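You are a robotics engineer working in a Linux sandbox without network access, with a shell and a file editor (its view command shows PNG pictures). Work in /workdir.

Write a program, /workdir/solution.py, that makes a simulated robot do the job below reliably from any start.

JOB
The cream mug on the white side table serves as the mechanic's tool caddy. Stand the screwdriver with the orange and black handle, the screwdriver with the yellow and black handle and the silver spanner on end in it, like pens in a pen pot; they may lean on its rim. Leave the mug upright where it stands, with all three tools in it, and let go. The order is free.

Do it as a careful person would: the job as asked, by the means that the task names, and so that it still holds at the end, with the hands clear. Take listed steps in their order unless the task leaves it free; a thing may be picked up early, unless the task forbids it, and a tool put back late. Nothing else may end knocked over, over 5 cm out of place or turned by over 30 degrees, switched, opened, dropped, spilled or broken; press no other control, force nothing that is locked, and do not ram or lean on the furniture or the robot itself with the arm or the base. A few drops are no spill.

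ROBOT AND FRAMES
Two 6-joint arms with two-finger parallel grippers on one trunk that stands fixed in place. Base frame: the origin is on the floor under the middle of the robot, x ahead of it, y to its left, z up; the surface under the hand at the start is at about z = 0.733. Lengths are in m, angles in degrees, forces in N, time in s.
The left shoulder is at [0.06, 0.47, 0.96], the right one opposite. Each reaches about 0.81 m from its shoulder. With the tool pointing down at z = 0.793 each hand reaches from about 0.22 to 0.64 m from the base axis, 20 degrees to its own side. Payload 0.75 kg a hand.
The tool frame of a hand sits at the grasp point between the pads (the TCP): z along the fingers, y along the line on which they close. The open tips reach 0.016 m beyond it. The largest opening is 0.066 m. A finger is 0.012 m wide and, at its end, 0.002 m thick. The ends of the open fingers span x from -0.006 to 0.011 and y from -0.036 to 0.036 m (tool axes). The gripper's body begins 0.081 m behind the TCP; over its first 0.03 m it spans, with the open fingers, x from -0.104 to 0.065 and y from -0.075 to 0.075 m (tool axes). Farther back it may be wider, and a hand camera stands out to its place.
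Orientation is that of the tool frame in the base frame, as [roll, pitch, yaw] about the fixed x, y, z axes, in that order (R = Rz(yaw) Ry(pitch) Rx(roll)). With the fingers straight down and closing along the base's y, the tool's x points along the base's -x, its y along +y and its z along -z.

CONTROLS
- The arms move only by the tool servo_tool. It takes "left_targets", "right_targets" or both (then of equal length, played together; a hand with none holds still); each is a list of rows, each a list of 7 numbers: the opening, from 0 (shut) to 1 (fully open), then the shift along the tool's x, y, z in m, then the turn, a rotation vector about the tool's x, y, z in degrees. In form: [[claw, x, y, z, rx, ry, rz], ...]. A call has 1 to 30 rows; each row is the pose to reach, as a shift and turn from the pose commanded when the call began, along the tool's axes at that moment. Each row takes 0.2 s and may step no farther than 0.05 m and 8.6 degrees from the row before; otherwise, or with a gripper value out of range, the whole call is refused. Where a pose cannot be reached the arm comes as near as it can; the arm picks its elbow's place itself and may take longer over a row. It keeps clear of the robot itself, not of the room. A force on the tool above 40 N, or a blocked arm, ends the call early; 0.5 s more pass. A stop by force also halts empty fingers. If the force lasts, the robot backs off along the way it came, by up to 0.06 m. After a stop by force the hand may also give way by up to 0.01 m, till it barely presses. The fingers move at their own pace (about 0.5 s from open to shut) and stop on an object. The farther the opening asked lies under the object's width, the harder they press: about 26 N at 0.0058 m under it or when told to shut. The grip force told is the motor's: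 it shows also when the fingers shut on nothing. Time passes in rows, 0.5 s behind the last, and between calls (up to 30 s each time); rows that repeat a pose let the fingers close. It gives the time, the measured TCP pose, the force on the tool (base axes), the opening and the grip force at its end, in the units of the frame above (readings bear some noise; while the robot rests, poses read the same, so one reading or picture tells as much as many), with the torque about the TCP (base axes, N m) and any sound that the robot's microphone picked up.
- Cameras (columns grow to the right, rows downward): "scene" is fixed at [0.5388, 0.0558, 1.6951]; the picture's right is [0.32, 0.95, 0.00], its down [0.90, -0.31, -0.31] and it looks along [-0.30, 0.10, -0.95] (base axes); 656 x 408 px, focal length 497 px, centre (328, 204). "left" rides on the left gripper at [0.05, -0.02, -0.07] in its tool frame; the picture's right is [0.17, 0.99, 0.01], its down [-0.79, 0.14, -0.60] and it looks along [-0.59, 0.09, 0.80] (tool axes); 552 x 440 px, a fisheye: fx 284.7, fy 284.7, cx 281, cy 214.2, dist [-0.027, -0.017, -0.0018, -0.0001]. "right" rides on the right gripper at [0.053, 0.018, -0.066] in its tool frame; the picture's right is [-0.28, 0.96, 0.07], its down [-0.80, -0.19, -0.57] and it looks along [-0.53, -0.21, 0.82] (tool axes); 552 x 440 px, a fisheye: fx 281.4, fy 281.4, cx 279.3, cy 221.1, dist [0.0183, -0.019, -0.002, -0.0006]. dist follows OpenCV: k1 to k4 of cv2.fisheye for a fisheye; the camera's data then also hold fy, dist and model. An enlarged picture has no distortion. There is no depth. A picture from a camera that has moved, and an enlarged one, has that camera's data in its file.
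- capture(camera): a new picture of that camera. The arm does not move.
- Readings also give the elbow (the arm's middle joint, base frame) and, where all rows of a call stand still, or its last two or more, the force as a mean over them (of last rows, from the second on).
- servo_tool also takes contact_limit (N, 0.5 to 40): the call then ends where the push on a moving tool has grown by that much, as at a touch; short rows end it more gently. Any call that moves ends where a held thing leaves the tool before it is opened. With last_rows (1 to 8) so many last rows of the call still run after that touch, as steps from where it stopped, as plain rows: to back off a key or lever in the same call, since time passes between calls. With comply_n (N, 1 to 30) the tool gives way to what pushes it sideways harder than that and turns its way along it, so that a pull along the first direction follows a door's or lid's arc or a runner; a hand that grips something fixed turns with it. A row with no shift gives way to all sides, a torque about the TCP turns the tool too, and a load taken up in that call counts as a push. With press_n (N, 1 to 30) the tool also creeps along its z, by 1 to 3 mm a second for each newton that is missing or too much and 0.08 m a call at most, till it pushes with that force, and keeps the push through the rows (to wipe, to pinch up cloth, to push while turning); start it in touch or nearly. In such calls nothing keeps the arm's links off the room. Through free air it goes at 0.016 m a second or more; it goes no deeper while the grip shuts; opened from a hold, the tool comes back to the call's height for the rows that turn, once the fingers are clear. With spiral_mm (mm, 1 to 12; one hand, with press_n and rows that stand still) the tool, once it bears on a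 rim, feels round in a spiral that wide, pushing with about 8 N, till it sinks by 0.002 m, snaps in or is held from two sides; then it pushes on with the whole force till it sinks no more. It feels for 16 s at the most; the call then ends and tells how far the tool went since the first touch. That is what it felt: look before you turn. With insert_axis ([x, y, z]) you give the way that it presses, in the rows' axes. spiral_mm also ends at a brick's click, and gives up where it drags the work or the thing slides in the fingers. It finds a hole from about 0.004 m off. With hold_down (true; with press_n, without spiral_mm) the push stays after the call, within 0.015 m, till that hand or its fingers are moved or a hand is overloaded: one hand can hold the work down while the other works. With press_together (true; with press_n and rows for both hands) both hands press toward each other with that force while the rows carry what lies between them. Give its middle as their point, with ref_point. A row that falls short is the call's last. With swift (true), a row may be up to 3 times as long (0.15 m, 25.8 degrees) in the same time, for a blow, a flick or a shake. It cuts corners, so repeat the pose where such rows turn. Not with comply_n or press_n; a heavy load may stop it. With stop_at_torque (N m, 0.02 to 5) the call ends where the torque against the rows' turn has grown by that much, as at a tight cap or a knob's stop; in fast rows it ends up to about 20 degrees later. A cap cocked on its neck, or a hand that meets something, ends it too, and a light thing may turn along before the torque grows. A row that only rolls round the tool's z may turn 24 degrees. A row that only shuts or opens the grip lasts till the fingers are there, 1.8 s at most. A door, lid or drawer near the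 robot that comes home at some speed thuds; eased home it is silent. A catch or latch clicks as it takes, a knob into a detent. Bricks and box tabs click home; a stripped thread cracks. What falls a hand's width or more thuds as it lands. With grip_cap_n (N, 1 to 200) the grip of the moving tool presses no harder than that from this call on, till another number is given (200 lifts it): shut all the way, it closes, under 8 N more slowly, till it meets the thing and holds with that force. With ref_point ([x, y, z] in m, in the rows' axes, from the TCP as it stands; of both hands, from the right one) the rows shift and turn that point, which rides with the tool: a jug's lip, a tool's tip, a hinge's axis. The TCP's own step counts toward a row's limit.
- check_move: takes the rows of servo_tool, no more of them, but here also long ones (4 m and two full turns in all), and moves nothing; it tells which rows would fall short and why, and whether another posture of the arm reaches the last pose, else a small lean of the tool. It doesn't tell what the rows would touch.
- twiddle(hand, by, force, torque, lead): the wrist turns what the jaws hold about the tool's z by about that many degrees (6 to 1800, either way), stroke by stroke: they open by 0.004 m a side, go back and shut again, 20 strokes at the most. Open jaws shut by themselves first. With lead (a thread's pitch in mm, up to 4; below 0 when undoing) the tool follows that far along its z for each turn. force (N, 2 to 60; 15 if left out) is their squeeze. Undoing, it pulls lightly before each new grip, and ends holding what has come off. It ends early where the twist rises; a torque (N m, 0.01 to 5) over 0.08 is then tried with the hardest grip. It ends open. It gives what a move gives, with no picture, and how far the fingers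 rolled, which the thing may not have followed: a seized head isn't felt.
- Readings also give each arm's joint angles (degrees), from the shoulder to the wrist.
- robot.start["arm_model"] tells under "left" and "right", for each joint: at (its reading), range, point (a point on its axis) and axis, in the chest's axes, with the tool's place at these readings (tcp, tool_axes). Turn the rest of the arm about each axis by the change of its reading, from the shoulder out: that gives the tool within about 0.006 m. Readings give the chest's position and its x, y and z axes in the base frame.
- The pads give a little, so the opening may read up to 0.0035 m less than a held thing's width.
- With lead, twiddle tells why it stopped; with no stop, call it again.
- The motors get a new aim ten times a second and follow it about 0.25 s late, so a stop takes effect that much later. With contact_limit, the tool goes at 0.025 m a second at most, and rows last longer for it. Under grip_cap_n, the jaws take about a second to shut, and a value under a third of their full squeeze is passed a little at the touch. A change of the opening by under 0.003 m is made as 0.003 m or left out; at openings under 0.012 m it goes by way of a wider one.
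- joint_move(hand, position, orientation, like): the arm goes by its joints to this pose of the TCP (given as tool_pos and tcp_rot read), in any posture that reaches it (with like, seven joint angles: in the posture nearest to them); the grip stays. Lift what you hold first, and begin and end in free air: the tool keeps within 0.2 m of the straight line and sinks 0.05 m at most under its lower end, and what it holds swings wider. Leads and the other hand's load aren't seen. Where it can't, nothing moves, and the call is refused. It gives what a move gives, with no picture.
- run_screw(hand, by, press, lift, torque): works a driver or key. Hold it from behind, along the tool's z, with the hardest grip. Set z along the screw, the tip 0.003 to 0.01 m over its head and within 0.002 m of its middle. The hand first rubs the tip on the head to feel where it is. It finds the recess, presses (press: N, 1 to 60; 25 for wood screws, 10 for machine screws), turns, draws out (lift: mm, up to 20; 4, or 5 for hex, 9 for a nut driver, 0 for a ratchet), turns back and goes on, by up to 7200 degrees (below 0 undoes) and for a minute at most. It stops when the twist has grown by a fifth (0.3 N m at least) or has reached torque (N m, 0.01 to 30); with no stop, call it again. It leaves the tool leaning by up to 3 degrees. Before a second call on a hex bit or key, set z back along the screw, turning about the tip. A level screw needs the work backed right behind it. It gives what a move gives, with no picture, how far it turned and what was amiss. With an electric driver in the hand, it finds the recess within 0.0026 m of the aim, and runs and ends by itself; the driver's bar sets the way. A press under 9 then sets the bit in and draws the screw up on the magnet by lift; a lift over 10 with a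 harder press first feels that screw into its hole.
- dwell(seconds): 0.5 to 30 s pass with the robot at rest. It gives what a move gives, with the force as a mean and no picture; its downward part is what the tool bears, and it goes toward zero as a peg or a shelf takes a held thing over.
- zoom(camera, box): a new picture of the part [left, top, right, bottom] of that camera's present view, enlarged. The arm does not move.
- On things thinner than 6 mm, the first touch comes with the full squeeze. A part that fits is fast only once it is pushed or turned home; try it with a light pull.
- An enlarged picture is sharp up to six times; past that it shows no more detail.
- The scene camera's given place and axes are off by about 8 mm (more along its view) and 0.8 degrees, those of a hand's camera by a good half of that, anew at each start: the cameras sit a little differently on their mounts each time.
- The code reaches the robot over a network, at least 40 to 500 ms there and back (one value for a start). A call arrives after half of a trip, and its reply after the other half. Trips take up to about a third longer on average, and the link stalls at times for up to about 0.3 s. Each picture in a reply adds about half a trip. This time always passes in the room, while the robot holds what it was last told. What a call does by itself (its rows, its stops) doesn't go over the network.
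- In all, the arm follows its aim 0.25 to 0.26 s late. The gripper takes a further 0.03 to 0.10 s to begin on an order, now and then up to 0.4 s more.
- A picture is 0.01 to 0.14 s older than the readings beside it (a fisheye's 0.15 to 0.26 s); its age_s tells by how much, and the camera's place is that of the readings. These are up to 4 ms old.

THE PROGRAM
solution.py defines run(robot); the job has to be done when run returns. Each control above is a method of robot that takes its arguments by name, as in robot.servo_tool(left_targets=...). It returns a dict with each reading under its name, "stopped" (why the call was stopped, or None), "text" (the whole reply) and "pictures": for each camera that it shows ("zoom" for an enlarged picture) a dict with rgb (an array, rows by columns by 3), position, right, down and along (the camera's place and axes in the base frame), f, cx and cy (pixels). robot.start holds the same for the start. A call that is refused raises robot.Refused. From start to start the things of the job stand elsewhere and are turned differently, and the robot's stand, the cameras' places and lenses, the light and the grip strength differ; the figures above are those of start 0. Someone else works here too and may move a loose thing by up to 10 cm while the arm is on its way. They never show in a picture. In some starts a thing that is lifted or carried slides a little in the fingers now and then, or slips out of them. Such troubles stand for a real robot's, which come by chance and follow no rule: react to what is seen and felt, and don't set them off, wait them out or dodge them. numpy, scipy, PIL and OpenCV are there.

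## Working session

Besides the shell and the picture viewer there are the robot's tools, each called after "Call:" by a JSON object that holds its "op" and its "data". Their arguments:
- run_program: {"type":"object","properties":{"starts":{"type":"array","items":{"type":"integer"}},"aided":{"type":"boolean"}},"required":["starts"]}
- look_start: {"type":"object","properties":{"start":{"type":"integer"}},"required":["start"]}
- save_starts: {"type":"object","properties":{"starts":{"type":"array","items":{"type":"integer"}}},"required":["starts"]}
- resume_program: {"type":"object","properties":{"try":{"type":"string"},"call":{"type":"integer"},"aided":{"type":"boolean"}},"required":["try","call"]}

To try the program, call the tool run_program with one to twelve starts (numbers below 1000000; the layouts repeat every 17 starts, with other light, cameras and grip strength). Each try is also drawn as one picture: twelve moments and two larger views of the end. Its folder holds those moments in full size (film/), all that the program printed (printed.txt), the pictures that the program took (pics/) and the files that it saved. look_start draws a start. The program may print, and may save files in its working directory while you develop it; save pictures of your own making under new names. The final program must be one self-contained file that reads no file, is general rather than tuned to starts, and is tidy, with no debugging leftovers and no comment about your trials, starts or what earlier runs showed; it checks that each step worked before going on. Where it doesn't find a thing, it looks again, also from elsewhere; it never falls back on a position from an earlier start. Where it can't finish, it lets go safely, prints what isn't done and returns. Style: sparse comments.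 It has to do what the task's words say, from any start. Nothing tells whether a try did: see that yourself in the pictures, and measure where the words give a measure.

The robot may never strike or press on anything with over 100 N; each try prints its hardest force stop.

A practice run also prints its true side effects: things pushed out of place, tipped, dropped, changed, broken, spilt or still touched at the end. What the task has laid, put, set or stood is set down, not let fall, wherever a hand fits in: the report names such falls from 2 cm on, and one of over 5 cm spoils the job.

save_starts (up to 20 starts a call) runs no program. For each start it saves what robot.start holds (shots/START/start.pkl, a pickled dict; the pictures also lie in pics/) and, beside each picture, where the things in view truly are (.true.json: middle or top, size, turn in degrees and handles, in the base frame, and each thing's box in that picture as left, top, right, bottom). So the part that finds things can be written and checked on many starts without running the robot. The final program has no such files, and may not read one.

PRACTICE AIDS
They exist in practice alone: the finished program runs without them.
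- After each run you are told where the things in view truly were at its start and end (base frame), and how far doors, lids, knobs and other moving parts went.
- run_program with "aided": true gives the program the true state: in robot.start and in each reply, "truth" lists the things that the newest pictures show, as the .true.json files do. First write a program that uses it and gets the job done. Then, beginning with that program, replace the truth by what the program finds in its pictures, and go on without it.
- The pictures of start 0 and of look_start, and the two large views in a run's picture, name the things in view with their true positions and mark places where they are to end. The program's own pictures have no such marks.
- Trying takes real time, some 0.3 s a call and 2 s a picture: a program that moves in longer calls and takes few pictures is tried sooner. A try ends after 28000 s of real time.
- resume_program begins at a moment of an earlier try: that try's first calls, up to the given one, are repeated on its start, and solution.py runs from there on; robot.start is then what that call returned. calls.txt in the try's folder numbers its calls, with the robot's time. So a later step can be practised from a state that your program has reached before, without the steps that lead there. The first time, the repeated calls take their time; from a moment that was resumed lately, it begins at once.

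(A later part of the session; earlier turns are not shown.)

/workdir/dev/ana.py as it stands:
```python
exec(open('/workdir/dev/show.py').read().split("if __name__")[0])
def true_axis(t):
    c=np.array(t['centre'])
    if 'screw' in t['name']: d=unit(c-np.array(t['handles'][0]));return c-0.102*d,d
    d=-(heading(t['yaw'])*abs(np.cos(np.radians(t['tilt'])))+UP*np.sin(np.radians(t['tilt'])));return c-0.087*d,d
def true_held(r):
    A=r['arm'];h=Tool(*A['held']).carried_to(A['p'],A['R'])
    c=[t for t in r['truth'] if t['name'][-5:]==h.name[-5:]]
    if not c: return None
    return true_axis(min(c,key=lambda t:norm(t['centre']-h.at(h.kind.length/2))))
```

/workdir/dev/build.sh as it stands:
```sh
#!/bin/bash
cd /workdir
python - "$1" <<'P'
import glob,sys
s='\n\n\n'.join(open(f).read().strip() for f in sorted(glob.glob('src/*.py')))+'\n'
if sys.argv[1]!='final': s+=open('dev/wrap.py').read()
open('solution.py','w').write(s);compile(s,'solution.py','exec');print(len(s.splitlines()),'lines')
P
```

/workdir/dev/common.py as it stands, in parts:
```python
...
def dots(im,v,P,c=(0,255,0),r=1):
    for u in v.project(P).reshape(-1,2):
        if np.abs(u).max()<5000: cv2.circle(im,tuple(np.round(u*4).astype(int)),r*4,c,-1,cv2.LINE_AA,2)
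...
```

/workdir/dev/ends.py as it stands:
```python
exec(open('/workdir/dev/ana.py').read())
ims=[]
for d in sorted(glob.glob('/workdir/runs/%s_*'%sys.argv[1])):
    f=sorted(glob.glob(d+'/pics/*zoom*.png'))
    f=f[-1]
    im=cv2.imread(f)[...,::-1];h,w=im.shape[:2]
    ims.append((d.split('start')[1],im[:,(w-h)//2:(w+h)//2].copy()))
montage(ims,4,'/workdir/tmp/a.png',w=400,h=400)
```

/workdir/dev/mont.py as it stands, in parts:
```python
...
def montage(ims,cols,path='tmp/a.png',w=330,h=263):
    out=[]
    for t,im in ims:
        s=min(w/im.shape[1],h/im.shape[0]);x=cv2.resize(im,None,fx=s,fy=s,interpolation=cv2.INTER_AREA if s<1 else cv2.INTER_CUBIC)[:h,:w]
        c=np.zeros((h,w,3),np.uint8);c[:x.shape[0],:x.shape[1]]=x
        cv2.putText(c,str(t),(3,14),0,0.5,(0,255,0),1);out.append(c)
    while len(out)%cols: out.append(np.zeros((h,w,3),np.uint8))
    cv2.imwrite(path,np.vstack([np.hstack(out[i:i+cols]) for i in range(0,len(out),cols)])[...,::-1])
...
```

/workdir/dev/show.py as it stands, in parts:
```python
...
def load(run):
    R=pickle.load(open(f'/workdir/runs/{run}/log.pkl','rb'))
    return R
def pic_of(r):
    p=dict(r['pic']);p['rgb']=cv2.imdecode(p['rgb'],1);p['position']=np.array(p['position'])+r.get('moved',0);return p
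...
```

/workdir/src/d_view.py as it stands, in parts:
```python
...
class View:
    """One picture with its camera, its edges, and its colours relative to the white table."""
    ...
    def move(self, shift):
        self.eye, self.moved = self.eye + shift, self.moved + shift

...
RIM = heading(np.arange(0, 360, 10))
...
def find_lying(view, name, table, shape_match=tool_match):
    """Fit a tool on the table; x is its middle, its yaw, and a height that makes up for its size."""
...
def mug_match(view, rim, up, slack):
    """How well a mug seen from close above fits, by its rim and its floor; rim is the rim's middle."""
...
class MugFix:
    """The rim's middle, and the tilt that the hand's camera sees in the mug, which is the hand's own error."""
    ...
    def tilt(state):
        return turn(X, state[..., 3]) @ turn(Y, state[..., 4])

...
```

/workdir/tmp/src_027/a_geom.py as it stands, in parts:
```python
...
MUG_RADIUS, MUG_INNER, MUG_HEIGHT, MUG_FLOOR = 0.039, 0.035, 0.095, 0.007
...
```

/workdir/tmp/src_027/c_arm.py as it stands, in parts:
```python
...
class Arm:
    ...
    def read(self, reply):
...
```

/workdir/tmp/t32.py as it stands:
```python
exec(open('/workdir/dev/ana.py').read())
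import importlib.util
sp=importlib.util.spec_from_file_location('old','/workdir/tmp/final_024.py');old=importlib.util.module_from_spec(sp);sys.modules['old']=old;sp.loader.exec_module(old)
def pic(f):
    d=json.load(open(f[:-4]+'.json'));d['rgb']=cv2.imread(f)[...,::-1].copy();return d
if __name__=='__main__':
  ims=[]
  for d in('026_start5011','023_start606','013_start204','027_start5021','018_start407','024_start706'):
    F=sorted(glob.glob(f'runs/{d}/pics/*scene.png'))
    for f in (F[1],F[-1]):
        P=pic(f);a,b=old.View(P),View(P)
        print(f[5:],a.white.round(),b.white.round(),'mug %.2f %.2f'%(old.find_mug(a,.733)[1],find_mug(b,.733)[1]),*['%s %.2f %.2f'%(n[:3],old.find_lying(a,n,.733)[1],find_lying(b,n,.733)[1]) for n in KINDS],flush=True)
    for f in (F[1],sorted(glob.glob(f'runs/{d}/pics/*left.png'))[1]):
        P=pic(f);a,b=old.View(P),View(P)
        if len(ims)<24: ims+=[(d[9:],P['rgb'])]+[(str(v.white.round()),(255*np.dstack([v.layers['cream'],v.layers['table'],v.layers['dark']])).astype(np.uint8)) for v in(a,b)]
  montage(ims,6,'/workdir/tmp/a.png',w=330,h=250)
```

Call:
{"op": "run_program", "data": {"starts": [5011,5023,407,606,706,503,511,525,527,552,544,567]}}

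```text
start 5011: the program ran to its end; ended at 213 s after 112 calls; force stops 0; side effects: none; picture: runs/029_start5011/film.png
truly, at the start (base frame, m): cross screwdriver middle [0.266, -0.005, 0.756], turned 170.0 degrees; rod pot top [0.24, 0.229, 0.748], turned 29.0 degrees; cross screwdriver middle [0.546, 0.031, 0.756], turned 41.0 degrees; spanner middle [0.528, 0.366, 0.745], turned -43.0 degrees; mug middle [0.255, 0.237, 0.788], turned 29.0 degrees
truly, at the end (base frame, m): cross screwdriver middle [0.226, 0.218, 0.838], turned 46.0 degrees; cross screwdriver middle [0.253, 0.231, 0.841], turned 150.0 degrees; spanner middle [0.242, 0.208, 0.821], turned -77.0 degrees
All three tools stand in the mug.

start 5023: the program ran to its end; ended at 211 s after 109 calls; force stops 0; side effects: none; picture: runs/029_start5023/film.png
truly, at the start (base frame, m): cross screwdriver middle [0.32, 0.052, 0.746], turned -47.0 degrees; rod pot top [0.49, 0.22, 0.738], turned -11.0 degrees; cross screwdriver middle [0.469, -0.092, 0.746], turned -93.0 degrees; spanner middle [0.488, 0.429, 0.735], turned 86.0 degrees; mug middle [0.508, 0.217, 0.778], turned -11.0 degrees
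truly, at the end (base frame, m): cross screwdriver middle [0.507, 0.216, 0.828], turned 165.0 degrees; rod pot top [0.49, 0.22, 0.738], turned -11.0 degrees; cross screwdriver middle [0.477, 0.237, 0.829], turned -91.0 degrees; spanner middle [0.494, 0.198, 0.811], turned -94.0 degrees
All three tools stand in the mug.

start 407: the program ran to its end; ended at 252 s after 128 calls; force stops 0; side effects: none; picture: runs/029_start407/film.png
truly, at the start (base frame, m): cross screwdriver middle [0.379, -0.066, 0.756], turned 103.0 degrees; rod pot top [0.468, 0.214, 0.747], turned -177.0 degrees; cross screwdriver middle [0.507, -0.157, 0.756], turned 79.0 degrees; spanner middle [0.522, 0.356, 0.744], turned 24.0 degrees; mug middle [0.45, 0.214, 0.788], turned -177.0 degrees
truly, at the end (base frame, m): cross screwdriver middle [0.452, 0.21, 0.837], turned 9.0 degrees; rod pot top [0.469, 0.215, 0.747], turned -177.0 degrees; cross screwdriver middle [0.491, 0.226, 0.838], turned 158.0 degrees; spanner middle [0.46, 0.194, 0.821], turned -104.0 degrees
All three tools stand in the mug.

start 606: the program ran to its end; ended at 242 s after 127 calls; force stops 0; side effects: none; picture: runs/029_start606/film.png
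truly, at the start (base frame, m): cross screwdriver middle [0.417, -0.072, 0.745], turned 82.0 degrees; rod pot top [0.423, 0.27, 0.737], turned 144.0 degrees; cross screwdriver middle [0.517, -0.065, 0.745], turned -96.0 degrees; spanner middle [0.591, 0.462, 0.734], turned 175.0 degrees; mug middle [0.408, 0.28, 0.777], turned 144.0 degrees
truly, at the end (base frame, m): cross screwdriver middle [0.442, 0.275, 0.827], turned 168.0 degrees; rod pot top [0.424, 0.27, 0.737], turned 145.0 degrees; cross screwdriver middle [0.41, 0.274, 0.829], turned 12.0 degrees; spanner middle [0.418, 0.25, 0.809], turned -109.0 degrees
All three tools stand in the mug.

start 706: the program ran to its end; ended at 207 s after 109 calls; force stops 0; side effects: none; picture: runs/029_start706/film.png
truly, at the start (base frame, m): cross screwdriver middle [0.296, -0.032, 0.744], turned -117.0 degrees; rod pot top [0.549, 0.093, 0.736], turned 51.0 degrees; cross screwdriver middle [0.481, -0.091, 0.744], turned -35.0 degrees; spanner middle [0.418, 0.246, 0.733], turned 121.0 degrees; mug middle [0.56, 0.107, 0.776], turned 51.0 degrees
truly, at the end (base frame, m): cross screwdriver middle [0.557, 0.11, 0.826], turned -141.0 degrees; rod pot top [0.549, 0.093, 0.736], turned 51.0 degrees; cross screwdriver middle [0.531, 0.095, 0.827], turned 23.0 degrees; spanner middle [0.554, 0.073, 0.809], turned -76.0 degrees
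All three tools stand in the mug.

start 503: the program ran to its end; ended at 226 s after 129 calls; force stops 0; side effects: none; picture: runs/029_start503/film.png
truly, at the start (base frame, m): cross screwdriver middle [0.297, 0.096, 0.742], turned -55.0 degrees; rod pot top [0.309, 0.283, 0.734], turned 180.0 degrees; cross screwdriver middle [0.509, 0.047, 0.742], turned 157.0 degrees; spanner middle [0.325, 0.439, 0.731], turned -12.0 degrees; mug middle [0.291, 0.284, 0.774], turned 180.0 degrees
truly, at the end (base frame, m): cross screwdriver middle [0.294, 0.274, 0.824], turned 32.0 degrees; cross screwdriver middle [0.319, 0.311, 0.823], turned -143.0 degrees; spanner middle [0.32, 0.265, 0.806], turned -55.0 degrees
All three tools stand in the mug.

start 511: the program ran to its end; ended at 225 s after 110 calls; force stops 0; side effects: none; picture: runs/029_start511/film.png
truly, at the start (base frame, m): cross screwdriver middle [0.371, -0.106, 0.747], turned -81.0 degrees; rod pot top [0.573, 0.155, 0.739], turned -100.0 degrees; cross screwdriver middle [0.462, -0.047, 0.747], turned 84.0 degrees; spanner middle [0.452, 0.319, 0.735], turned -53.0 degrees; mug middle [0.57, 0.137, 0.779], turned -100.0 degrees
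truly, at the end (base frame, m): cross screwdriver middle [0.586, 0.168, 0.829], turned -141.0 degrees; rod pot top [0.574, 0.155, 0.739], turned -100.0 degrees; cross screwdriver middle [0.542, 0.154, 0.829], turned -18.0 degrees; spanner middle [0.585, 0.137, 0.812], turned -72.0 degrees
All three tools stand in the mug.

start 525: the program ran to its end; ended at 290 s after 128 calls; force stops 0; side effects: none; picture: runs/029_start525/film.png
truly, at the start (base frame, m): cross screwdriver middle [0.259, 0.054, 0.757], turned -85.0 degrees; rod pot top [0.305, 0.235, 0.749], turned 83.0 degrees; cross screwdriver middle [0.58, 0.061, 0.757], turned -52.0 degrees; spanner middle [0.464, 0.455, 0.746], turned -2.0 degrees; mug middle [0.307, 0.253, 0.789], turned 83.0 degrees
truly, at the end (base frame, m): cross screwdriver middle [0.292, 0.222, 0.839], turned 49.0 degrees; rod pot top [0.305, 0.235, 0.749], turned 84.0 degrees; cross screwdriver middle [0.306, 0.271, 0.839], turned -86.0 degrees; spanner middle [0.318, 0.218, 0.822], turned -44.0 degrees
Setback: the orange screwdriver lies askew in the fingers
All three tools stand in the mug.

start 527: the program ran to its end; ended at 249 s after 130 calls; force stops 0; side effects: none; picture: runs/029_start527/film.png
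truly, at the start (base frame, m): cross screwdriver middle [0.399, -0.02, 0.749], turned -167.0 degrees; rod pot top [0.405, 0.3, 0.74], turned 152.0 degrees; cross screwdriver middle [0.506, 0.2, 0.749], turned 164.0 degrees; spanner middle [0.319, 0.448, 0.737], turned 143.0 degrees; mug middle [0.389, 0.308, 0.781], turned 152.0 degrees
truly, at the end (base frame, m): cross screwdriver middle [0.419, 0.29, 0.831], turned 151.0 degrees; rod pot top [0.405, 0.3, 0.74], turned 152.0 degrees; cross screwdriver middle [0.394, 0.306, 0.834], turned 17.0 degrees; spanner middle [0.401, 0.278, 0.813], turned -112.0 degrees
All three tools stand in the mug.

start 552: the program ran to its end; ended at 215 s after 109 calls; force stops 0; side effects: none; picture: runs/029_start552/film.png
truly, at the start (base frame, m): cross screwdriver middle [0.32, 0.052, 0.746], turned -47.0 degrees; rod pot top [0.49, 0.22, 0.738], turned -11.0 degrees; cross screwdriver middle [0.469, -0.092, 0.746], turned -93.0 degrees; spanner middle [0.488, 0.429, 0.735], turned 86.0 degrees; mug middle [0.508, 0.217, 0.778], turned -11.0 degrees
truly, at the end (base frame, m): cross screwdriver middle [0.507, 0.216, 0.828], turned 165.0 degrees; rod pot top [0.49, 0.22, 0.738], turned -11.0 degrees; cross screwdriver middle [0.479, 0.227, 0.832], turned 19.0 degrees; spanner middle [0.488, 0.199, 0.811], turned -108.0 degrees
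All three tools stand in the mug.

start 544: the program ran to its end; ended at 239 s after 122 calls; force stops 0; side effects: none; picture: runs/029_start544/film.png
truly, at the start (base frame, m): cross screwdriver middle [0.399, -0.02, 0.749], turned -167.0 degrees; rod pot top [0.405, 0.3, 0.74], turned 152.0 degrees; cross screwdriver middle [0.506, 0.2, 0.749], turned 164.0 degrees; spanner middle [0.319, 0.448, 0.737], turned 143.0 degrees; mug middle [0.389, 0.308, 0.781], turned 152.0 degrees
truly, at the end (base frame, m): cross screwdriver middle [0.388, 0.305, 0.83], turned -1.0 degrees; rod pot top [0.405, 0.3, 0.74], turned 152.0 degrees; cross screwdriver middle [0.428, 0.306, 0.83], turned 152.0 degrees; spanner middle [0.397, 0.28, 0.813], turned -109.0 degrees
Setback: the yellow screwdriver is not where it was
All three tools stand in the mug.

start 567: the program ran to its end; ended at 345 s after 178 calls; force stops 0; side effects: none; picture: runs/029_start567/film.png
truly, at the start (base frame, m): cross screwdriver middle [0.25, -0.127, 0.749], turned 175.0 degrees; rod pot top [0.366, 0.015, 0.74], turned -4.0 degrees; cross screwdriver middle [0.468, -0.353, 0.749], turned 83.0 degrees; spanner middle [0.594, 0.06, 0.737], turned 124.0 degrees; mug middle [0.384, 0.014, 0.781], turned -4.0 degrees
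truly, at the end (base frame, m): cross screwdriver middle [0.377, 0.03, 0.83], turned -146.0 degrees; rod pot top [0.366, 0.015, 0.74], turned -4.0 degrees; cross screwdriver middle [0.358, 0.019, 0.834], turned -15.0 degrees; spanner middle [0.373, -0.005, 0.813], turned -73.0 degrees
Setback: the orange screwdriver is not where it was
All three tools stand in the mug.
```

```bash
cd /workdir && for d in runs/029_* runs/018_start407 runs/023_start606; do echo $d "rim:" $(grep -o "  rim [0-9.]* " $d/log.txt | awk '{print $2}' | tr '\n' ' ') "| mug:" $(grep -o "  mug [0-9.]* " $d/log.txt | awk '{print $2}' | tr '\n' ' '); done; grep -E "PICK|SETBACK|LAY|INSERT|lying|standing|survey" runs/029_start567/log.txt | cut -c1-110 | tail -75; python dev/ends.py 029
```

```text
runs/029_start407 rim: 0.34 0.39 0.31 0.42 0.42 0.38 0.22 0.37 0.32 | mug: 0.81 0.77 0.77 0.65 0.67 0.52
runs/029_start5011 rim: 0.48 0.36 0.23 0.60 0.58 0.44 0.40 0.15 0.19 | mug: 0.80 0.73 0.60 0.60 0.45
runs/029_start5023 rim: 0.43 0.20 0.25 0.35 0.19 0.19 0.34 0.18 0.21 | mug: 0.77 0.75 0.63 0.62 0.48
runs/029_start503 rim: 0.52 0.34 0.28 0.57 0.37 0.35 0.36 0.30 0.28 | mug: 0.84 0.84 0.76 0.64 0.65 0.50
runs/029_start511 rim: 0.42 0.32 0.24 0.38 0.21 0.28 0.32 0.27 0.25 | mug: 0.84 0.81 0.64 0.63 0.49
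runs/029_start525 rim: 0.49 0.26 0.18 0.43 0.47 0.58 0.42 0.36 0.34 | mug: 0.85 0.84 0.80 0.68 0.69 0.54
runs/029_start527 rim: 0.50 0.24 0.26 0.59 0.27 0.22 0.41 0.41 0.33 | mug: 0.79 0.80 0.75 0.63 0.64 0.53
runs/029_start544 rim: 0.49 0.31 0.29 0.57 0.50 0.40 0.42 0.18 0.19 | mug: 0.85 0.85 0.77 0.77 0.63 0.46
runs/029_start552 rim: 0.42 0.10 0.17 0.41 0.16 0.19 0.35 0.30 0.22 | mug: 0.83 0.78 0.65 0.64 0.47
runs/029_start567 rim: 0.33 0.16 0.09 0.47 0.51 0.52 0.40 0.26 0.34 | mug: 0.82 0.16 0.55 0.57 0.28 0.82 0.18 0.56 0.57 0.30 0.74 0.19 0.54 0.52 0.26 0.55 0.19 0.42 0.45 0.30 0.54 0.20 0.40 0.47 0.26 0.38
runs/029_start606 rim: 0.38 0.43 0.26 0.28 0.45 0.40 0.43 0.42 0.40 | mug: 0.50 0.47 0.47 0.49 0.49 0.40
runs/029_start706 rim: 0.56 0.39 0.25 0.44 0.32 0.33 0.30 0.33 0.33 | mug: 0.82 0.74 0.55 0.55 0.34
runs/018_start407 rim: 0.39 0.39 0.30 0.32 0.39 0.41 0.33 0.33 0.29 | mug: 0.81 0.75 0.74 0.64 0.63 0.52
runs/023_start606 rim: 0.31 0.41 0.29 0.46 0.46 0.42 0.39 0.37 0.32 | mug: 0.81 0.77 0.77 0.43 0.64 0.64 0.49
 115.1 INSERT left
 149.7   pic 25 survey capture scene
 149.7   pic 26 survey/close_up zoom scene
 149.7     lying spanne 0.24 [ 479.5 -301.6  738.6] 82
 149.7     standing spanne 0.65 lean 35 to -73
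 149.7     lying yellow 0.81 [ 250.1 -134.7  746.8] 175
 149.7     standing yellow 0.28 lean 22 to -101
 149.7     lying orange 0.65 [ 471.1 -365.9  746.8] 82
 149.7     standing orange 0.28 lean 22 to -101
 154.1   pic 27 survey capture left
 154.1     lying orange 0.18 [363.4 221.3 746.8] -142
 157.2   pic 28 survey capture left
 157.2   pic 29 survey/close_up zoom left
 157.2     lying orange 0.27 [ 250.1 -125.2  746.8] 173
 157.2     standing orange 0.21 lean 24 to 105
 162.9   pic 30 survey capture left
 162.9   pic 31 survey/close_up zoom left
 162.9     lying orange 0.21 [ 726.5 -714.4  746.8] -148
 162.9     standing orange 0.13 lean 26 to -9
 172.9   pic 32 survey capture right
 172.9     lying orange 0.80 [ 466.5 -361.8  746.8] 84
 172.9 PICK right yellow screwdriver s0.047 A pitch 11 roll 0 sw 0
 196.2 INSERT right
 231.7   pic 40 survey capture scene
 231.7   pic 41 survey/close_up zoom scene
 231.7     lying spanne 0.25 [ 479.3 -300.3  736.8] 84
 231.7     standing spanne 0.61 lean 35 to -72
 231.7     lying yellow 0.54 [390.4  60.7 745. ] -134
 231.7     standing yellow 0.85 lean 24 to 26
 231.7     lying orange 0.65 [ 471.4 -363.2  745. ] 82
 231.7     standing orange 0.27 lean 21 to -116
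 236.1   pic 42 survey capture left
 236.1     lying orange 0.17 [389.5 245.5 745. ] -142
 239.2   pic 43 survey capture left
 239.2   pic 44 survey/close_up zoom left
 239.2     lying orange 0.20 [633.7 403.2 745. ] 42
 239.2     standing orange 0.27 lean 24 to 121
 244.9   pic 45 survey capture left
 244.9   pic 46 survey/close_up zoom left
 244.9     lying orange 0.21 [ 772.4 -672.7  745. ] 54
 244.9     standing orange 0.13 lean 3 to -148
 254.9   pic 47 survey capture right
 254.9     lying orange 0.80 [ 467.3 -361.2  745. ] 84
 254.9 PICK right orange screwdriver s0.047 A pitch 11 roll 0 sw 0
 262.4 SETBACK the orange screwdriver is not where it was pick
 269.1   pic 50 survey capture scene
 269.1   pic 51 survey/close_up zoom scene
 269.1     lying spanne 0.24 [ 397.2 -363.5  736.8] 93
 269.1     standing spanne 0.59 lean 35 to -72
 269.1     lying yellow 0.53 [390.3  60.8 745. ] -134
 269.1     standing yellow 0.84 lean 24 to 26
 269.1     lying orange 0.50 [ 383.1 -383.6  745. ] 81
 269.1     standing orange 0.28 lean 22 to 24
 273.5   pic 52 survey capture left
 273.5     lying orange 0.18 [391.5 247.  745. ] -142
 276.5   pic 53 survey capture left
 276.5   pic 54 survey/close_up zoom left
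 276.5     lying orange 0.36 [ 375.9 -378.7  745. ] 81
 276.5     standing orange 0.29 lean 25 to 126
 282.3   pic 55 survey capture left
 282.3   pic 56 survey/close_up zoom left
 282.3     lying orange 0.21 [ 777.8 -666.6  745. ] 55
 282.3     standing orange 0.13 lean 2 to -154
 292.3   pic 57 survey capture right
 292.3     lying orange 0.87 [ 381.8 -379.9  745. ] 83
 292.3 PICK right orange screwdriver s0.047 A pitch 17 roll 0 sw 0
 310.1 INSERT right
 344.2   pic 65 survey capture scene
 344.2   pic 66 survey/close_up zoom scene
 344.2     lying spanne 0.13 [ 709.4 -301.1  737.4] -134
 344.2     standing spanne 0.42 lean 33 to -80
 344.2     lying yellow 0.54 [389.1  68.9 745.7] -131
 344.2     standing yellow 0.82 lean 24 to 29
 344.2     lying orange 0.31 [251.5  27.  745.7] -132
 344.2     standing orange 0.83 lean 26 to 169
```

View /workdir/tmp/a.png

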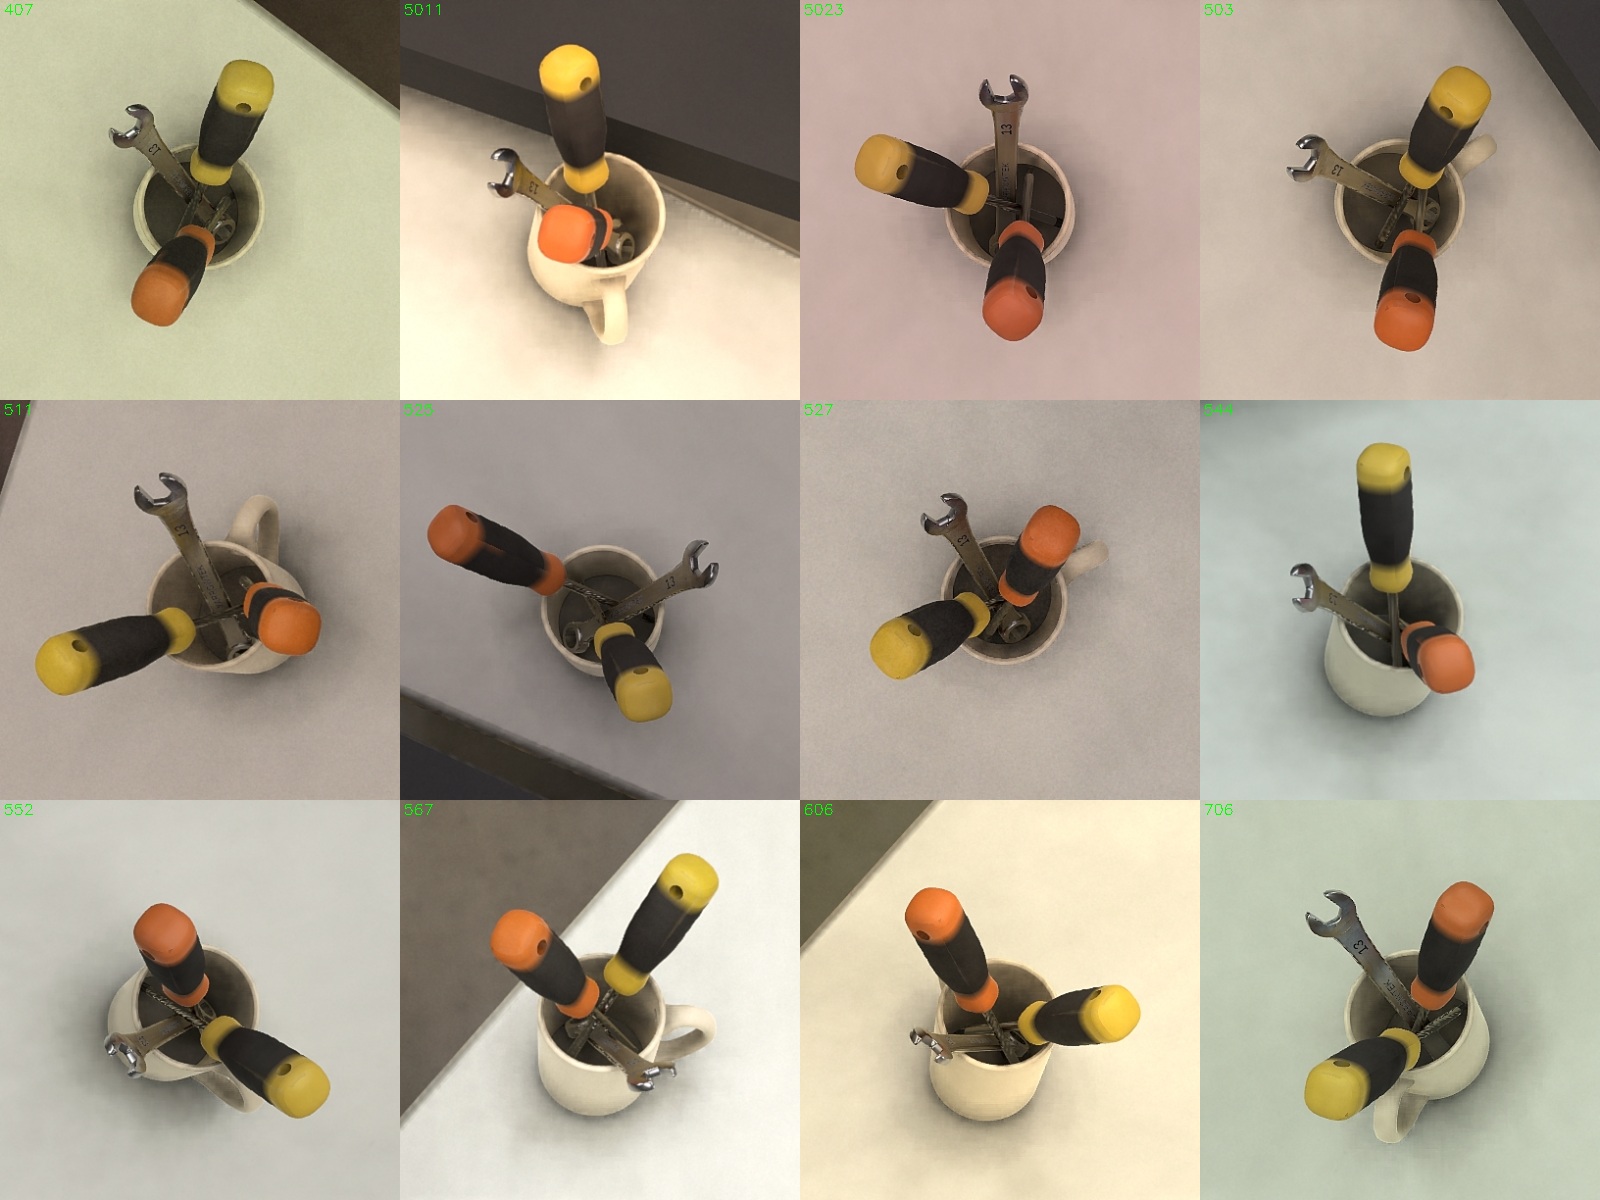

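```bash
cd /workdir && cat > tmp/t34.py <<'P'
__name__='x';exec(open('/workdir/tmp/t32.py').read())
ims=[]
for s in (5023,552,567,5011,407,544):
    W={};o=[]
    for r in load(f'029_start{s}'):
        if r['kind']=='zoom': continue
        P=pic_of(r)
        if r['cam'] not in W or not np.allclose(W[r['cam']][0],r['white']): W[r['cam']]=r['white'],old.View(P).white
        for f in r['fits']:
            if f[0]=='mug2':
                a,b=old.View(P,W[r['cam']][1]),View(P,r['white']);a.move(r['moved']);b.move(r['moved']);x=f[1][None]
                m=[mug_match(v,x[:,:3],MugFix.tilt(x)[...,2],0.0007)[0] for v in(a,b)];o.append('%.2f/%.2f'%tuple(m))
                if f[2]<0.17 and len(ims)<9:
                    im=P['rgb'].copy();dots(im,b,x[:,:3]+MUG_INNER*RIM@MugFix.tilt(x[0]).T)
                    ims+=[(f'{s} {r["i"]}',im)]+[(str(v.white.round()),(255*np.dstack([v.layers['cream'],v.layers['table'],v.layers['dark']])).astype(np.uint8)) for v in(a,b)]
        if s==567 and r['i'] in(25,50):
            a,b=old.View(P),View(P);n='orange screwdriver';print(old.find_lying(a,n,.733)[1],find_lying(b,n,.733)[1]);last=P,a,b
    print(s,*o)
P,a,b=last
ims+=[('567',P['rgb'])]+[(str(v.white.round()),(255*np.dstack([v.layers['cream'],v.layers['table'],v.layers['dark']])).astype(np.uint8)) for v in(a,b)]
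montage(ims,3,'/workdir/tmp/a.png',w=500,h=340)
P
python tmp/t34.py
```

```text
5023 0.23/0.35 0.07/0.16 0.04/0.14 0.28/0.34 0.13/0.13 0.09/0.13 0.12/0.28 0.06/0.14 0.06/0.12
552 0.07/0.07 0.01/0.01 0.03/0.03 0.05/0.05 -0.02/-0.02 0.04/0.04 0.02/0.02 0.01/0.01 0.02/0.02
0.6489063710293489 0.6490087206475385
0.496161658542364 0.4960807566260499
567 0.25/0.26 0.07/0.07 -0.07/-0.07 0.18/0.18 0.11/0.11 0.07/0.07 0.28/0.28 0.13/0.13 0.13/0.13
5011 0.12/0.11 0.02/0.02 -0.00/-0.00 0.11/0.22 0.12/0.21 0.01/0.08 0.04/0.04 0.01/0.01 0.01/0.01
407 0.31/0.31 0.32/0.31 0.23/0.23 0.33/0.32 0.25/0.25 0.17/0.17 0.20/0.21 0.23/0.22 0.16/0.16
544 0.36/0.36 0.16/0.16 0.14/0.14 0.49/0.49 0.37/0.37 0.24/0.24 0.30/0.30 0.07/0.07 0.04/0.04
```

View /workdir/tmp/a.png

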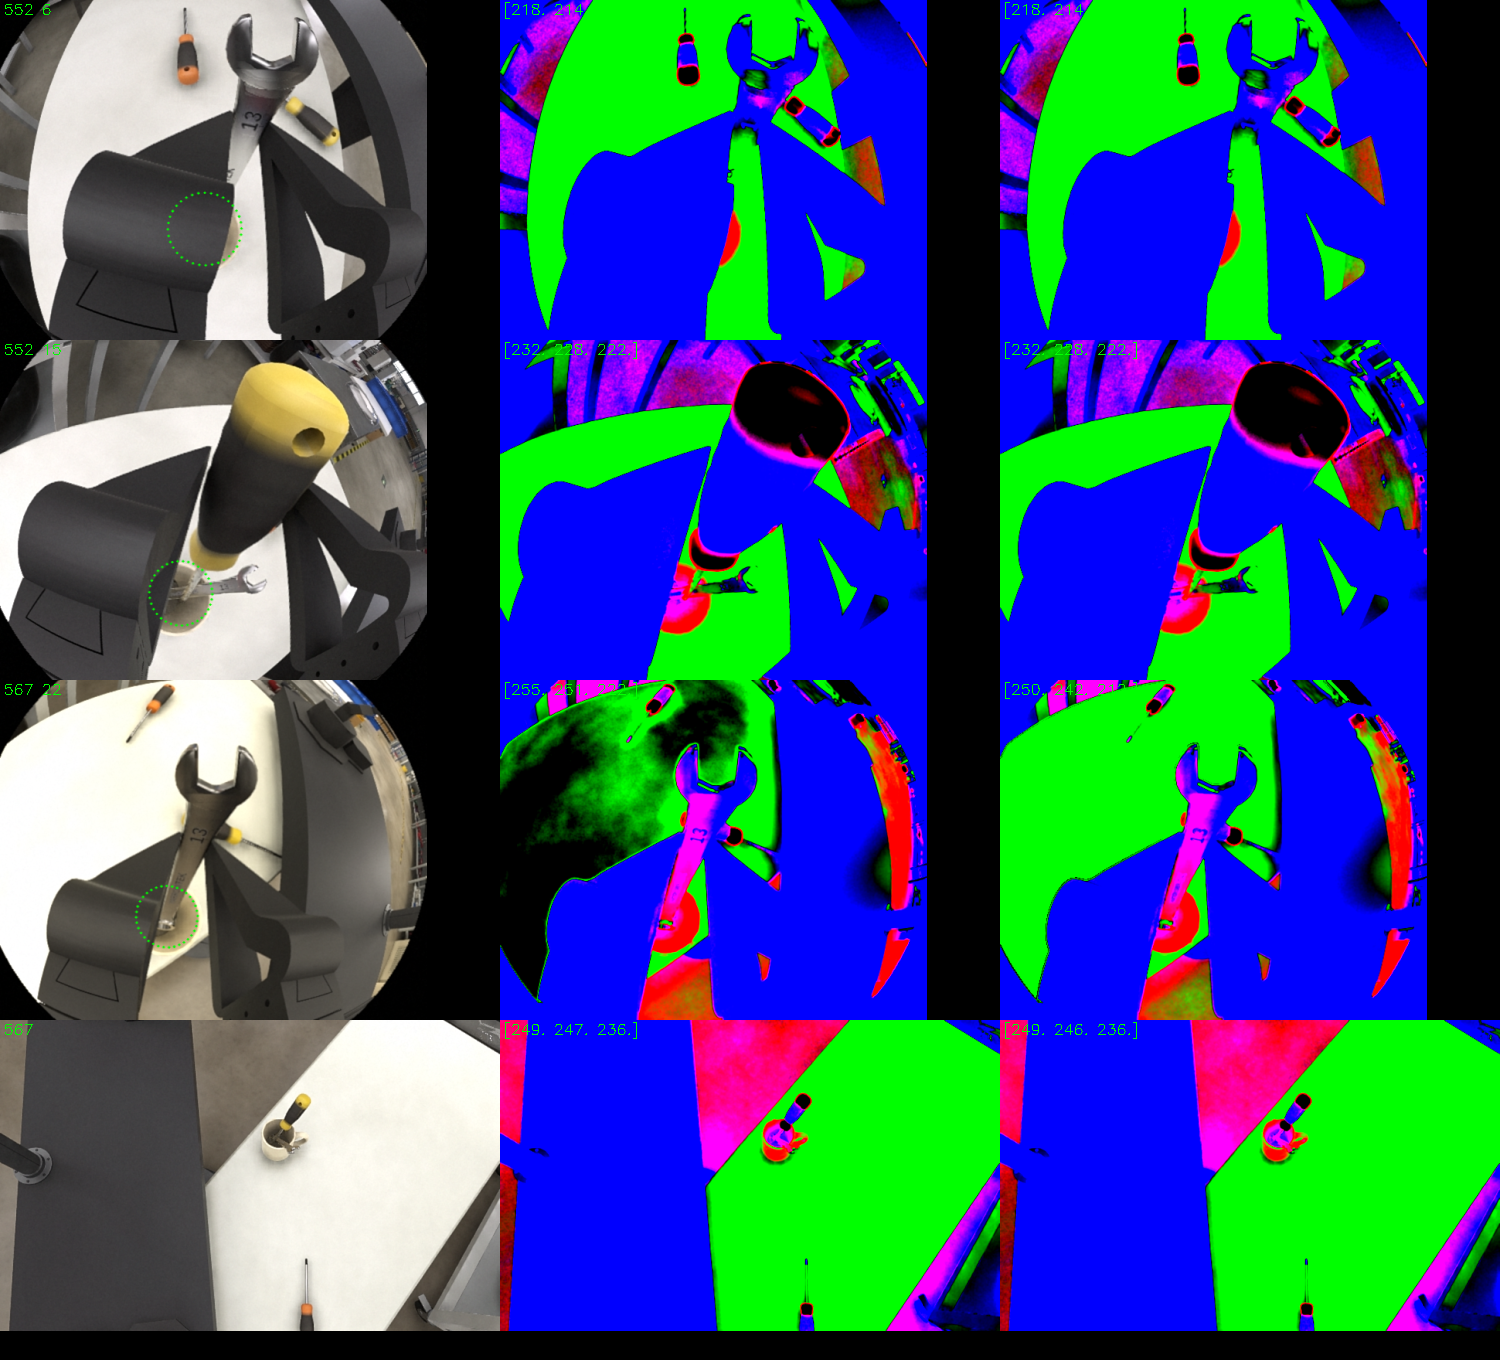

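```bash
cd /workdir && grep -n "def pic_of" -A3 dev/show.py; sed -i "s/a.move(r\['moved'\]);b.move(r\['moved'\]);//" tmp/t34.py && python tmp/t34.py && dev/build.sh final && awk 'length>120{print FILENAME": "FNR": "length}' solution.py; diff tmp/final_024.py solution.py
```

```text
5:def pic_of(r):
6-    p=dict(r['pic']);p['rgb']=cv2.imdecode(p['rgb'],1);p['position']=np.array(p['position'])+r.get('moved',0);return p
7-def render(r,plain=False):
8-    p=pic_of(r);v=View(p,r['white']);im=p['rgb'].copy()
5023 0.32/0.45 0.12/0.21 0.15/0.25 0.29/0.38 0.19/0.21 0.15/0.19 0.18/0.35 0.15/0.20 0.15/0.21
552 0.42/0.42 0.09/0.09 0.17/0.17 0.43/0.43 0.17/0.17 0.22/0.22 0.37/0.37 0.30/0.30 0.23/0.23
0.6489063710293489 0.6490087206475385
0.496161658542364 0.4960807566260499
567 0.34/0.33 0.16/0.16 -0.03/-0.02 0.47/0.47 0.52/0.52 0.52/0.52 0.40/0.40 0.26/0.26 0.35/0.35
5011 0.51/0.52 0.37/0.37 0.24/0.24 0.49/0.63 0.46/0.58 0.32/0.44 0.42/0.43 0.15/0.15 0.20/0.20
407 0.35/0.34 0.43/0.43 0.31/0.31 0.43/0.43 0.42/0.42 0.38/0.38 0.24/0.24 0.37/0.37 0.32/0.33
544 0.49/0.50 0.31/0.31 0.30/0.30 0.57/0.57 0.50/0.50 0.41/0.41 0.43/0.43 0.18/0.18 0.19/0.19
1361 lines
439a440,442
> OVEREXPOSED = 250
> 
> 
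467,468c470,472
<         self.find_colours(rgb / self.white)
<         self.find_edges(rgb / self.white)
---
>         relative = rgb / self.white
>         self.find_colours(np.where(rgb > OVEREXPOSED, relative.max(-1, keepdims=True), relative))
>         self.find_edges(relative)
516,517c520,521
<         low, high = np.percentile(colours.sum(1), [65, 92])
<         return np.maximum(np.median(colours[(colours.sum(1) >= low) & (colours.sum(1) <= high)], 0), 1)
---
>         unlike = np.abs(colours.sum(1) - np.percentile(colours.sum(1), 78)) + 200 * (colours.max(1) > OVEREXPOSED)
>         return np.maximum(np.median(colours[np.argsort(unlike)[:100]], 0), 1)
```

```bash
cd /workdir && dev/build.sh final && grep -c "pickle\|truth\|open(" solution.py; cp solution.py tmp/final_030.py; md5sum solution.py; ls runs | sed 's/_start.*//' | uniq -c | tail -4; ls runs | grep -c "start810[0-9][0-9]"
```

```text
1361 lines
0
5802673e9ec34478f7a16276e4321442  solution.py
     12 025
     12 026
     12 027
     12 029
0
```

Call:
{"op": "run_program", "data": {"starts": [81000,81001,81002,81003,81004,81005,81006,81007,81008,81009,81010,81011]}}

```text
start 81000: the program ran to its end; ended at 275 s after 130 calls; force stops 0; side effects: none; picture: runs/030_start81000/film.png
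truly, at the start (base frame, m): cross screwdriver middle [0.288, 0.026, 0.75], turned 113.0 degrees; rod pot top [0.492, 0.148, 0.742], turned -100.0 degrees; cross screwdriver middle [0.537, -0.01, 0.75], turned 179.0 degrees; spanner middle [0.504, 0.251, 0.738], turned -14.0 degrees; mug middle [0.489, 0.13, 0.782], turned -100.0 degrees
truly, at the end (base frame, m): cross screwdriver middle [0.481, 0.133, 0.832], turned 64.0 degrees; cross screwdriver middle [0.474, 0.158, 0.832], turned 5.0 degrees; spanner middle [0.513, 0.146, 0.814], turned 1.0 degrees
All three tools stand in the mug.

start 81001: the program ran to its end; ended at 317 s after 181 calls; force stops 0; side effects: none; picture: runs/030_start81001/film.png
truly, at the start (base frame, m): cross screwdriver middle [0.266, -0.005, 0.756], turned 170.0 degrees; rod pot top [0.24, 0.229, 0.748], turned 29.0 degrees; cross screwdriver middle [0.546, 0.031, 0.756], turned 41.0 degrees; spanner middle [0.528, 0.366, 0.745], turned -43.0 degrees; mug middle [0.255, 0.237, 0.788], turned 29.0 degrees
truly, at the end (base frame, m): cross screwdriver middle [0.257, 0.222, 0.838], turned 140.0 degrees; cross screwdriver middle [0.246, 0.265, 0.838], turned -65.0 degrees; spanner middle [0.238, 0.207, 0.821], turned -101.0 degrees
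Setback: the spanner lies askew in the fingers
Setback: stopped in row 5 (left hand): the held thing left the tool; the commanded pose is now the measured one
Setback: stopped in row 8 (left hand): the held thing left the tool; the commanded pose is now the measured one
All three tools stand in the mug.

start 81002: the program ran to its end; ended at 261 s after 142 calls; force stops 0; side effects: none; picture: runs/030_start81002/film.png
truly, at the start (base frame, m): cross screwdriver middle [0.349, -0.056, 0.755], turned -88.0 degrees; rod pot top [0.338, 0.249, 0.747], turned 137.0 degrees; cross screwdriver middle [0.539, -0.004, 0.755], turned 41.0 degrees; spanner middle [0.518, 0.192, 0.744], turned 151.0 degrees; mug middle [0.325, 0.261, 0.787], turned 137.0 degrees
truly, at the end (base frame, m): cross screwdriver middle [0.361, 0.246, 0.834], turned 145.0 degrees; rod pot top [0.338, 0.249, 0.747], turned 137.0 degrees; cross screwdriver middle [0.326, 0.249, 0.84], turned -6.0 degrees; spanner middle [0.324, 0.232, 0.82], turned -133.0 degrees
Setback: stopped in row 7 (left hand): the held thing left the tool; the commanded pose is now the measured one
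Setback: the yellow screwdriver lies askew in the fingers
All three tools stand in the mug.

start 81003: the program ran to its end; ended at 341 s after 162 calls; force stops 0; side effects: none; picture: runs/030_start81003/film.png
truly, at the start (base frame, m): cross screwdriver middle [0.259, 0.054, 0.757], turned -85.0 degrees; rod pot top [0.305, 0.235, 0.749], turned 83.0 degrees; cross screwdriver middle [0.58, 0.061, 0.757], turned -52.0 degrees; spanner middle [0.464, 0.455, 0.746], turned -2.0 degrees; mug middle [0.307, 0.253, 0.789], turned 83.0 degrees
truly, at the end (base frame, m): cross screwdriver middle [0.287, 0.238, 0.839], turned 9.0 degrees; rod pot top [0.305, 0.235, 0.749], turned 84.0 degrees; cross screwdriver middle [0.321, 0.244, 0.839], turned -166.0 degrees; spanner middle [0.319, 0.218, 0.822], turned -51.0 degrees
Setback: stopped in row 5 (left hand): the held thing left the tool; the commanded pose is now the measured one
Setback: the spanner is not where it was
Setback: the yellow screwdriver lies askew in the fingers
Setback: stopped in row 1 (left hand): the held thing left the tool; the commanded pose is now the measured one
Setback: stopped in row 5 (left hand): the held thing left the tool; the commanded pose is now the measured one
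All three tools stand in the mug.

start 81004: the program ran to its end; ended at 236 s after 128 calls; force stops 0; side effects: none; picture: runs/030_start81004/film.png
truly, at the start (base frame, m): cross screwdriver middle [0.379, -0.066, 0.756], turned 103.0 degrees; rod pot top [0.468, 0.214, 0.747], turned -177.0 degrees; cross screwdriver middle [0.507, -0.157, 0.756], turned 79.0 degrees; spanner middle [0.522, 0.356, 0.744], turned 24.0 degrees; mug middle [0.45, 0.214, 0.788], turned -177.0 degrees
truly, at the end (base frame, m): cross screwdriver middle [0.452, 0.21, 0.837], turned 10.0 degrees; rod pot top [0.469, 0.215, 0.747], turned -177.0 degrees; cross screwdriver middle [0.489, 0.218, 0.839], turned 146.0 degrees; spanner middle [0.454, 0.199, 0.82], turned -125.0 degrees
All three tools stand in the mug.

start 81005: the program ran to its end; ended at 224 s after 112 calls; force stops 0; side effects: none; picture: runs/030_start81005/film.png
truly, at the start (base frame, m): cross screwdriver middle [0.399, -0.02, 0.749], turned -167.0 degrees; rod pot top [0.405, 0.3, 0.74], turned 152.0 degrees; cross screwdriver middle [0.506, 0.2, 0.749], turned 164.0 degrees; spanner middle [0.319, 0.448, 0.737], turned 143.0 degrees; mug middle [0.389, 0.308, 0.781], turned 152.0 degrees
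truly, at the end (base frame, m): cross screwdriver middle [0.39, 0.291, 0.83], turned 31.0 degrees; rod pot top [0.405, 0.299, 0.74], turned 153.0 degrees; cross screwdriver middle [0.426, 0.305, 0.832], turned 152.0 degrees; spanner middle [0.396, 0.28, 0.813], turned -110.0 degrees
All three tools stand in the mug.

start 81006: the program ran to its end; ended at 239 s after 110 calls; force stops 0; side effects: none; picture: runs/030_start81006/film.png
truly, at the start (base frame, m): cross screwdriver middle [0.371, -0.106, 0.747], turned -81.0 degrees; rod pot top [0.574, 0.154, 0.739], turned -100.0 degrees; cross screwdriver middle [0.462, -0.047, 0.747], turned 84.0 degrees; spanner middle [0.452, 0.319, 0.735], turned -53.0 degrees; mug middle [0.57, 0.137, 0.779], turned -100.0 degrees
truly, at the end (base frame, m): cross screwdriver middle [0.583, 0.171, 0.829], turned -136.0 degrees; cross screwdriver middle [0.541, 0.153, 0.828], turned -28.0 degrees; spanner middle [0.584, 0.136, 0.812], turned -70.0 degrees
All three tools stand in the mug.

start 81007: the program ran to its end; ended at 273 s after 143 calls; force stops 0; side effects: none; picture: runs/030_start81007/film.png
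truly, at the start (base frame, m): cross screwdriver middle [0.277, 0.099, 0.741], turned -14.0 degrees; rod pot top [0.27, 0.273, 0.732], turned -141.0 degrees; cross screwdriver middle [0.52, 0.021, 0.741], turned 93.0 degrees; spanner middle [0.488, 0.36, 0.729], turned 23.0 degrees; mug middle [0.256, 0.261, 0.773], turned -141.0 degrees
truly, at the end (base frame, m): cross screwdriver middle [0.276, 0.256, 0.822], turned 109.0 degrees; cross screwdriver middle [0.291, 0.303, 0.822], turned -128.0 degrees; spanner middle [0.253, 0.26, 0.805], turned -156.0 degrees
Setback: stopped in row 3 (right hand): the held thing left the tool; the commanded pose is now the measured one
All three tools stand in the mug.

start 81008: the program ran to its end; ended at 228 s after 111 calls; force stops 0; side effects: none; picture: runs/030_start81008/film.png
truly, at the start (base frame, m): cross screwdriver middle [0.278, -0.031, 0.754], turned -162.0 degrees; rod pot top [0.368, 0.247, 0.746], turned 177.0 degrees; cross screwdriver middle [0.452, -0.088, 0.754], turned -66.0 degrees; spanner middle [0.503, 0.198, 0.743], turned 135.0 degrees; mug middle [0.35, 0.248, 0.786], turned 177.0 degrees
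truly, at the end (base frame, m): cross screwdriver middle [0.384, 0.239, 0.836], turned 145.0 degrees; rod pot top [0.368, 0.247, 0.746], turned 177.0 degrees; cross screwdriver middle [0.358, 0.258, 0.841], turned 7.0 degrees; spanner middle [0.36, 0.227, 0.819], turned -123.0 degrees
All three tools stand in the mug.

start 81009: the program ran to its end; ended at 174 s after 96 calls; force stops 0; side effects: none; picture: runs/030_start81009/film.png
truly, at the start (base frame, m): cross screwdriver middle [0.226, 0.106, 0.752], turned 178.0 degrees; rod pot top [0.273, 0.28, 0.744], turned -95.0 degrees; cross screwdriver middle [0.379, 0.027, 0.752], turned -80.0 degrees; spanner middle [0.455, 0.448, 0.741], turned -165.0 degrees; mug middle [0.271, 0.262, 0.784], turned -95.0 degrees
truly, at the end (base frame, m): cross screwdriver middle [0.282, 0.265, 0.834], turned 116.0 degrees; cross screwdriver middle [0.291, 0.295, 0.834], turned 175.0 degrees; spanner middle [0.261, 0.262, 0.817], turned -135.0 degrees
All three tools stand in the mug.

start 81010: the program ran to its end; ended at 201 s after 102 calls; force stops 0; side effects: none; picture: runs/030_start81010/film.png
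truly, at the start (base frame, m): cross screwdriver middle [0.458, 0.028, 0.741], turned -25.0 degrees; rod pot top [0.373, 0.181, 0.733], turned -12.0 degrees; cross screwdriver middle [0.51, -0.072, 0.741], turned 4.0 degrees; spanner middle [0.404, 0.383, 0.729], turned -77.0 degrees; mug middle [0.391, 0.177, 0.773], turned -12.0 degrees
truly, at the end (base frame, m): cross screwdriver middle [0.388, 0.175, 0.823], turned 172.0 degrees; rod pot top [0.373, 0.181, 0.733], turned -12.0 degrees; cross screwdriver middle [0.353, 0.172, 0.823], turned -17.0 degrees; spanner middle [0.388, 0.196, 0.806], turned 49.0 degrees
Setback: the spanner is not where it was
All three tools stand in the mug.

start 81011: the program ran to its end; ended at 206 s after 113 calls; force stops 0; side effects: none; picture: runs/030_start81011/film.png
truly, at the start (base frame, m): cross screwdriver middle [0.25, -0.127, 0.749], turned 175.0 degrees; rod pot top [0.366, 0.015, 0.74], turned -4.0 degrees; cross screwdriver middle [0.468, -0.353, 0.749], turned 83.0 degrees; spanner middle [0.594, 0.06, 0.737], turned 124.0 degrees; mug middle [0.384, 0.014, 0.781], turned -4.0 degrees
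truly, at the end (base frame, m): cross screwdriver middle [0.378, 0.03, 0.83], turned -147.0 degrees; rod pot top [0.366, 0.015, 0.74], turned -5.0 degrees; cross screwdriver middle [0.357, 0.017, 0.834], turned -11.0 degrees; spanner middle [0.373, -0.005, 0.813], turned -75.0 degrees
All three tools stand in the mug.
```

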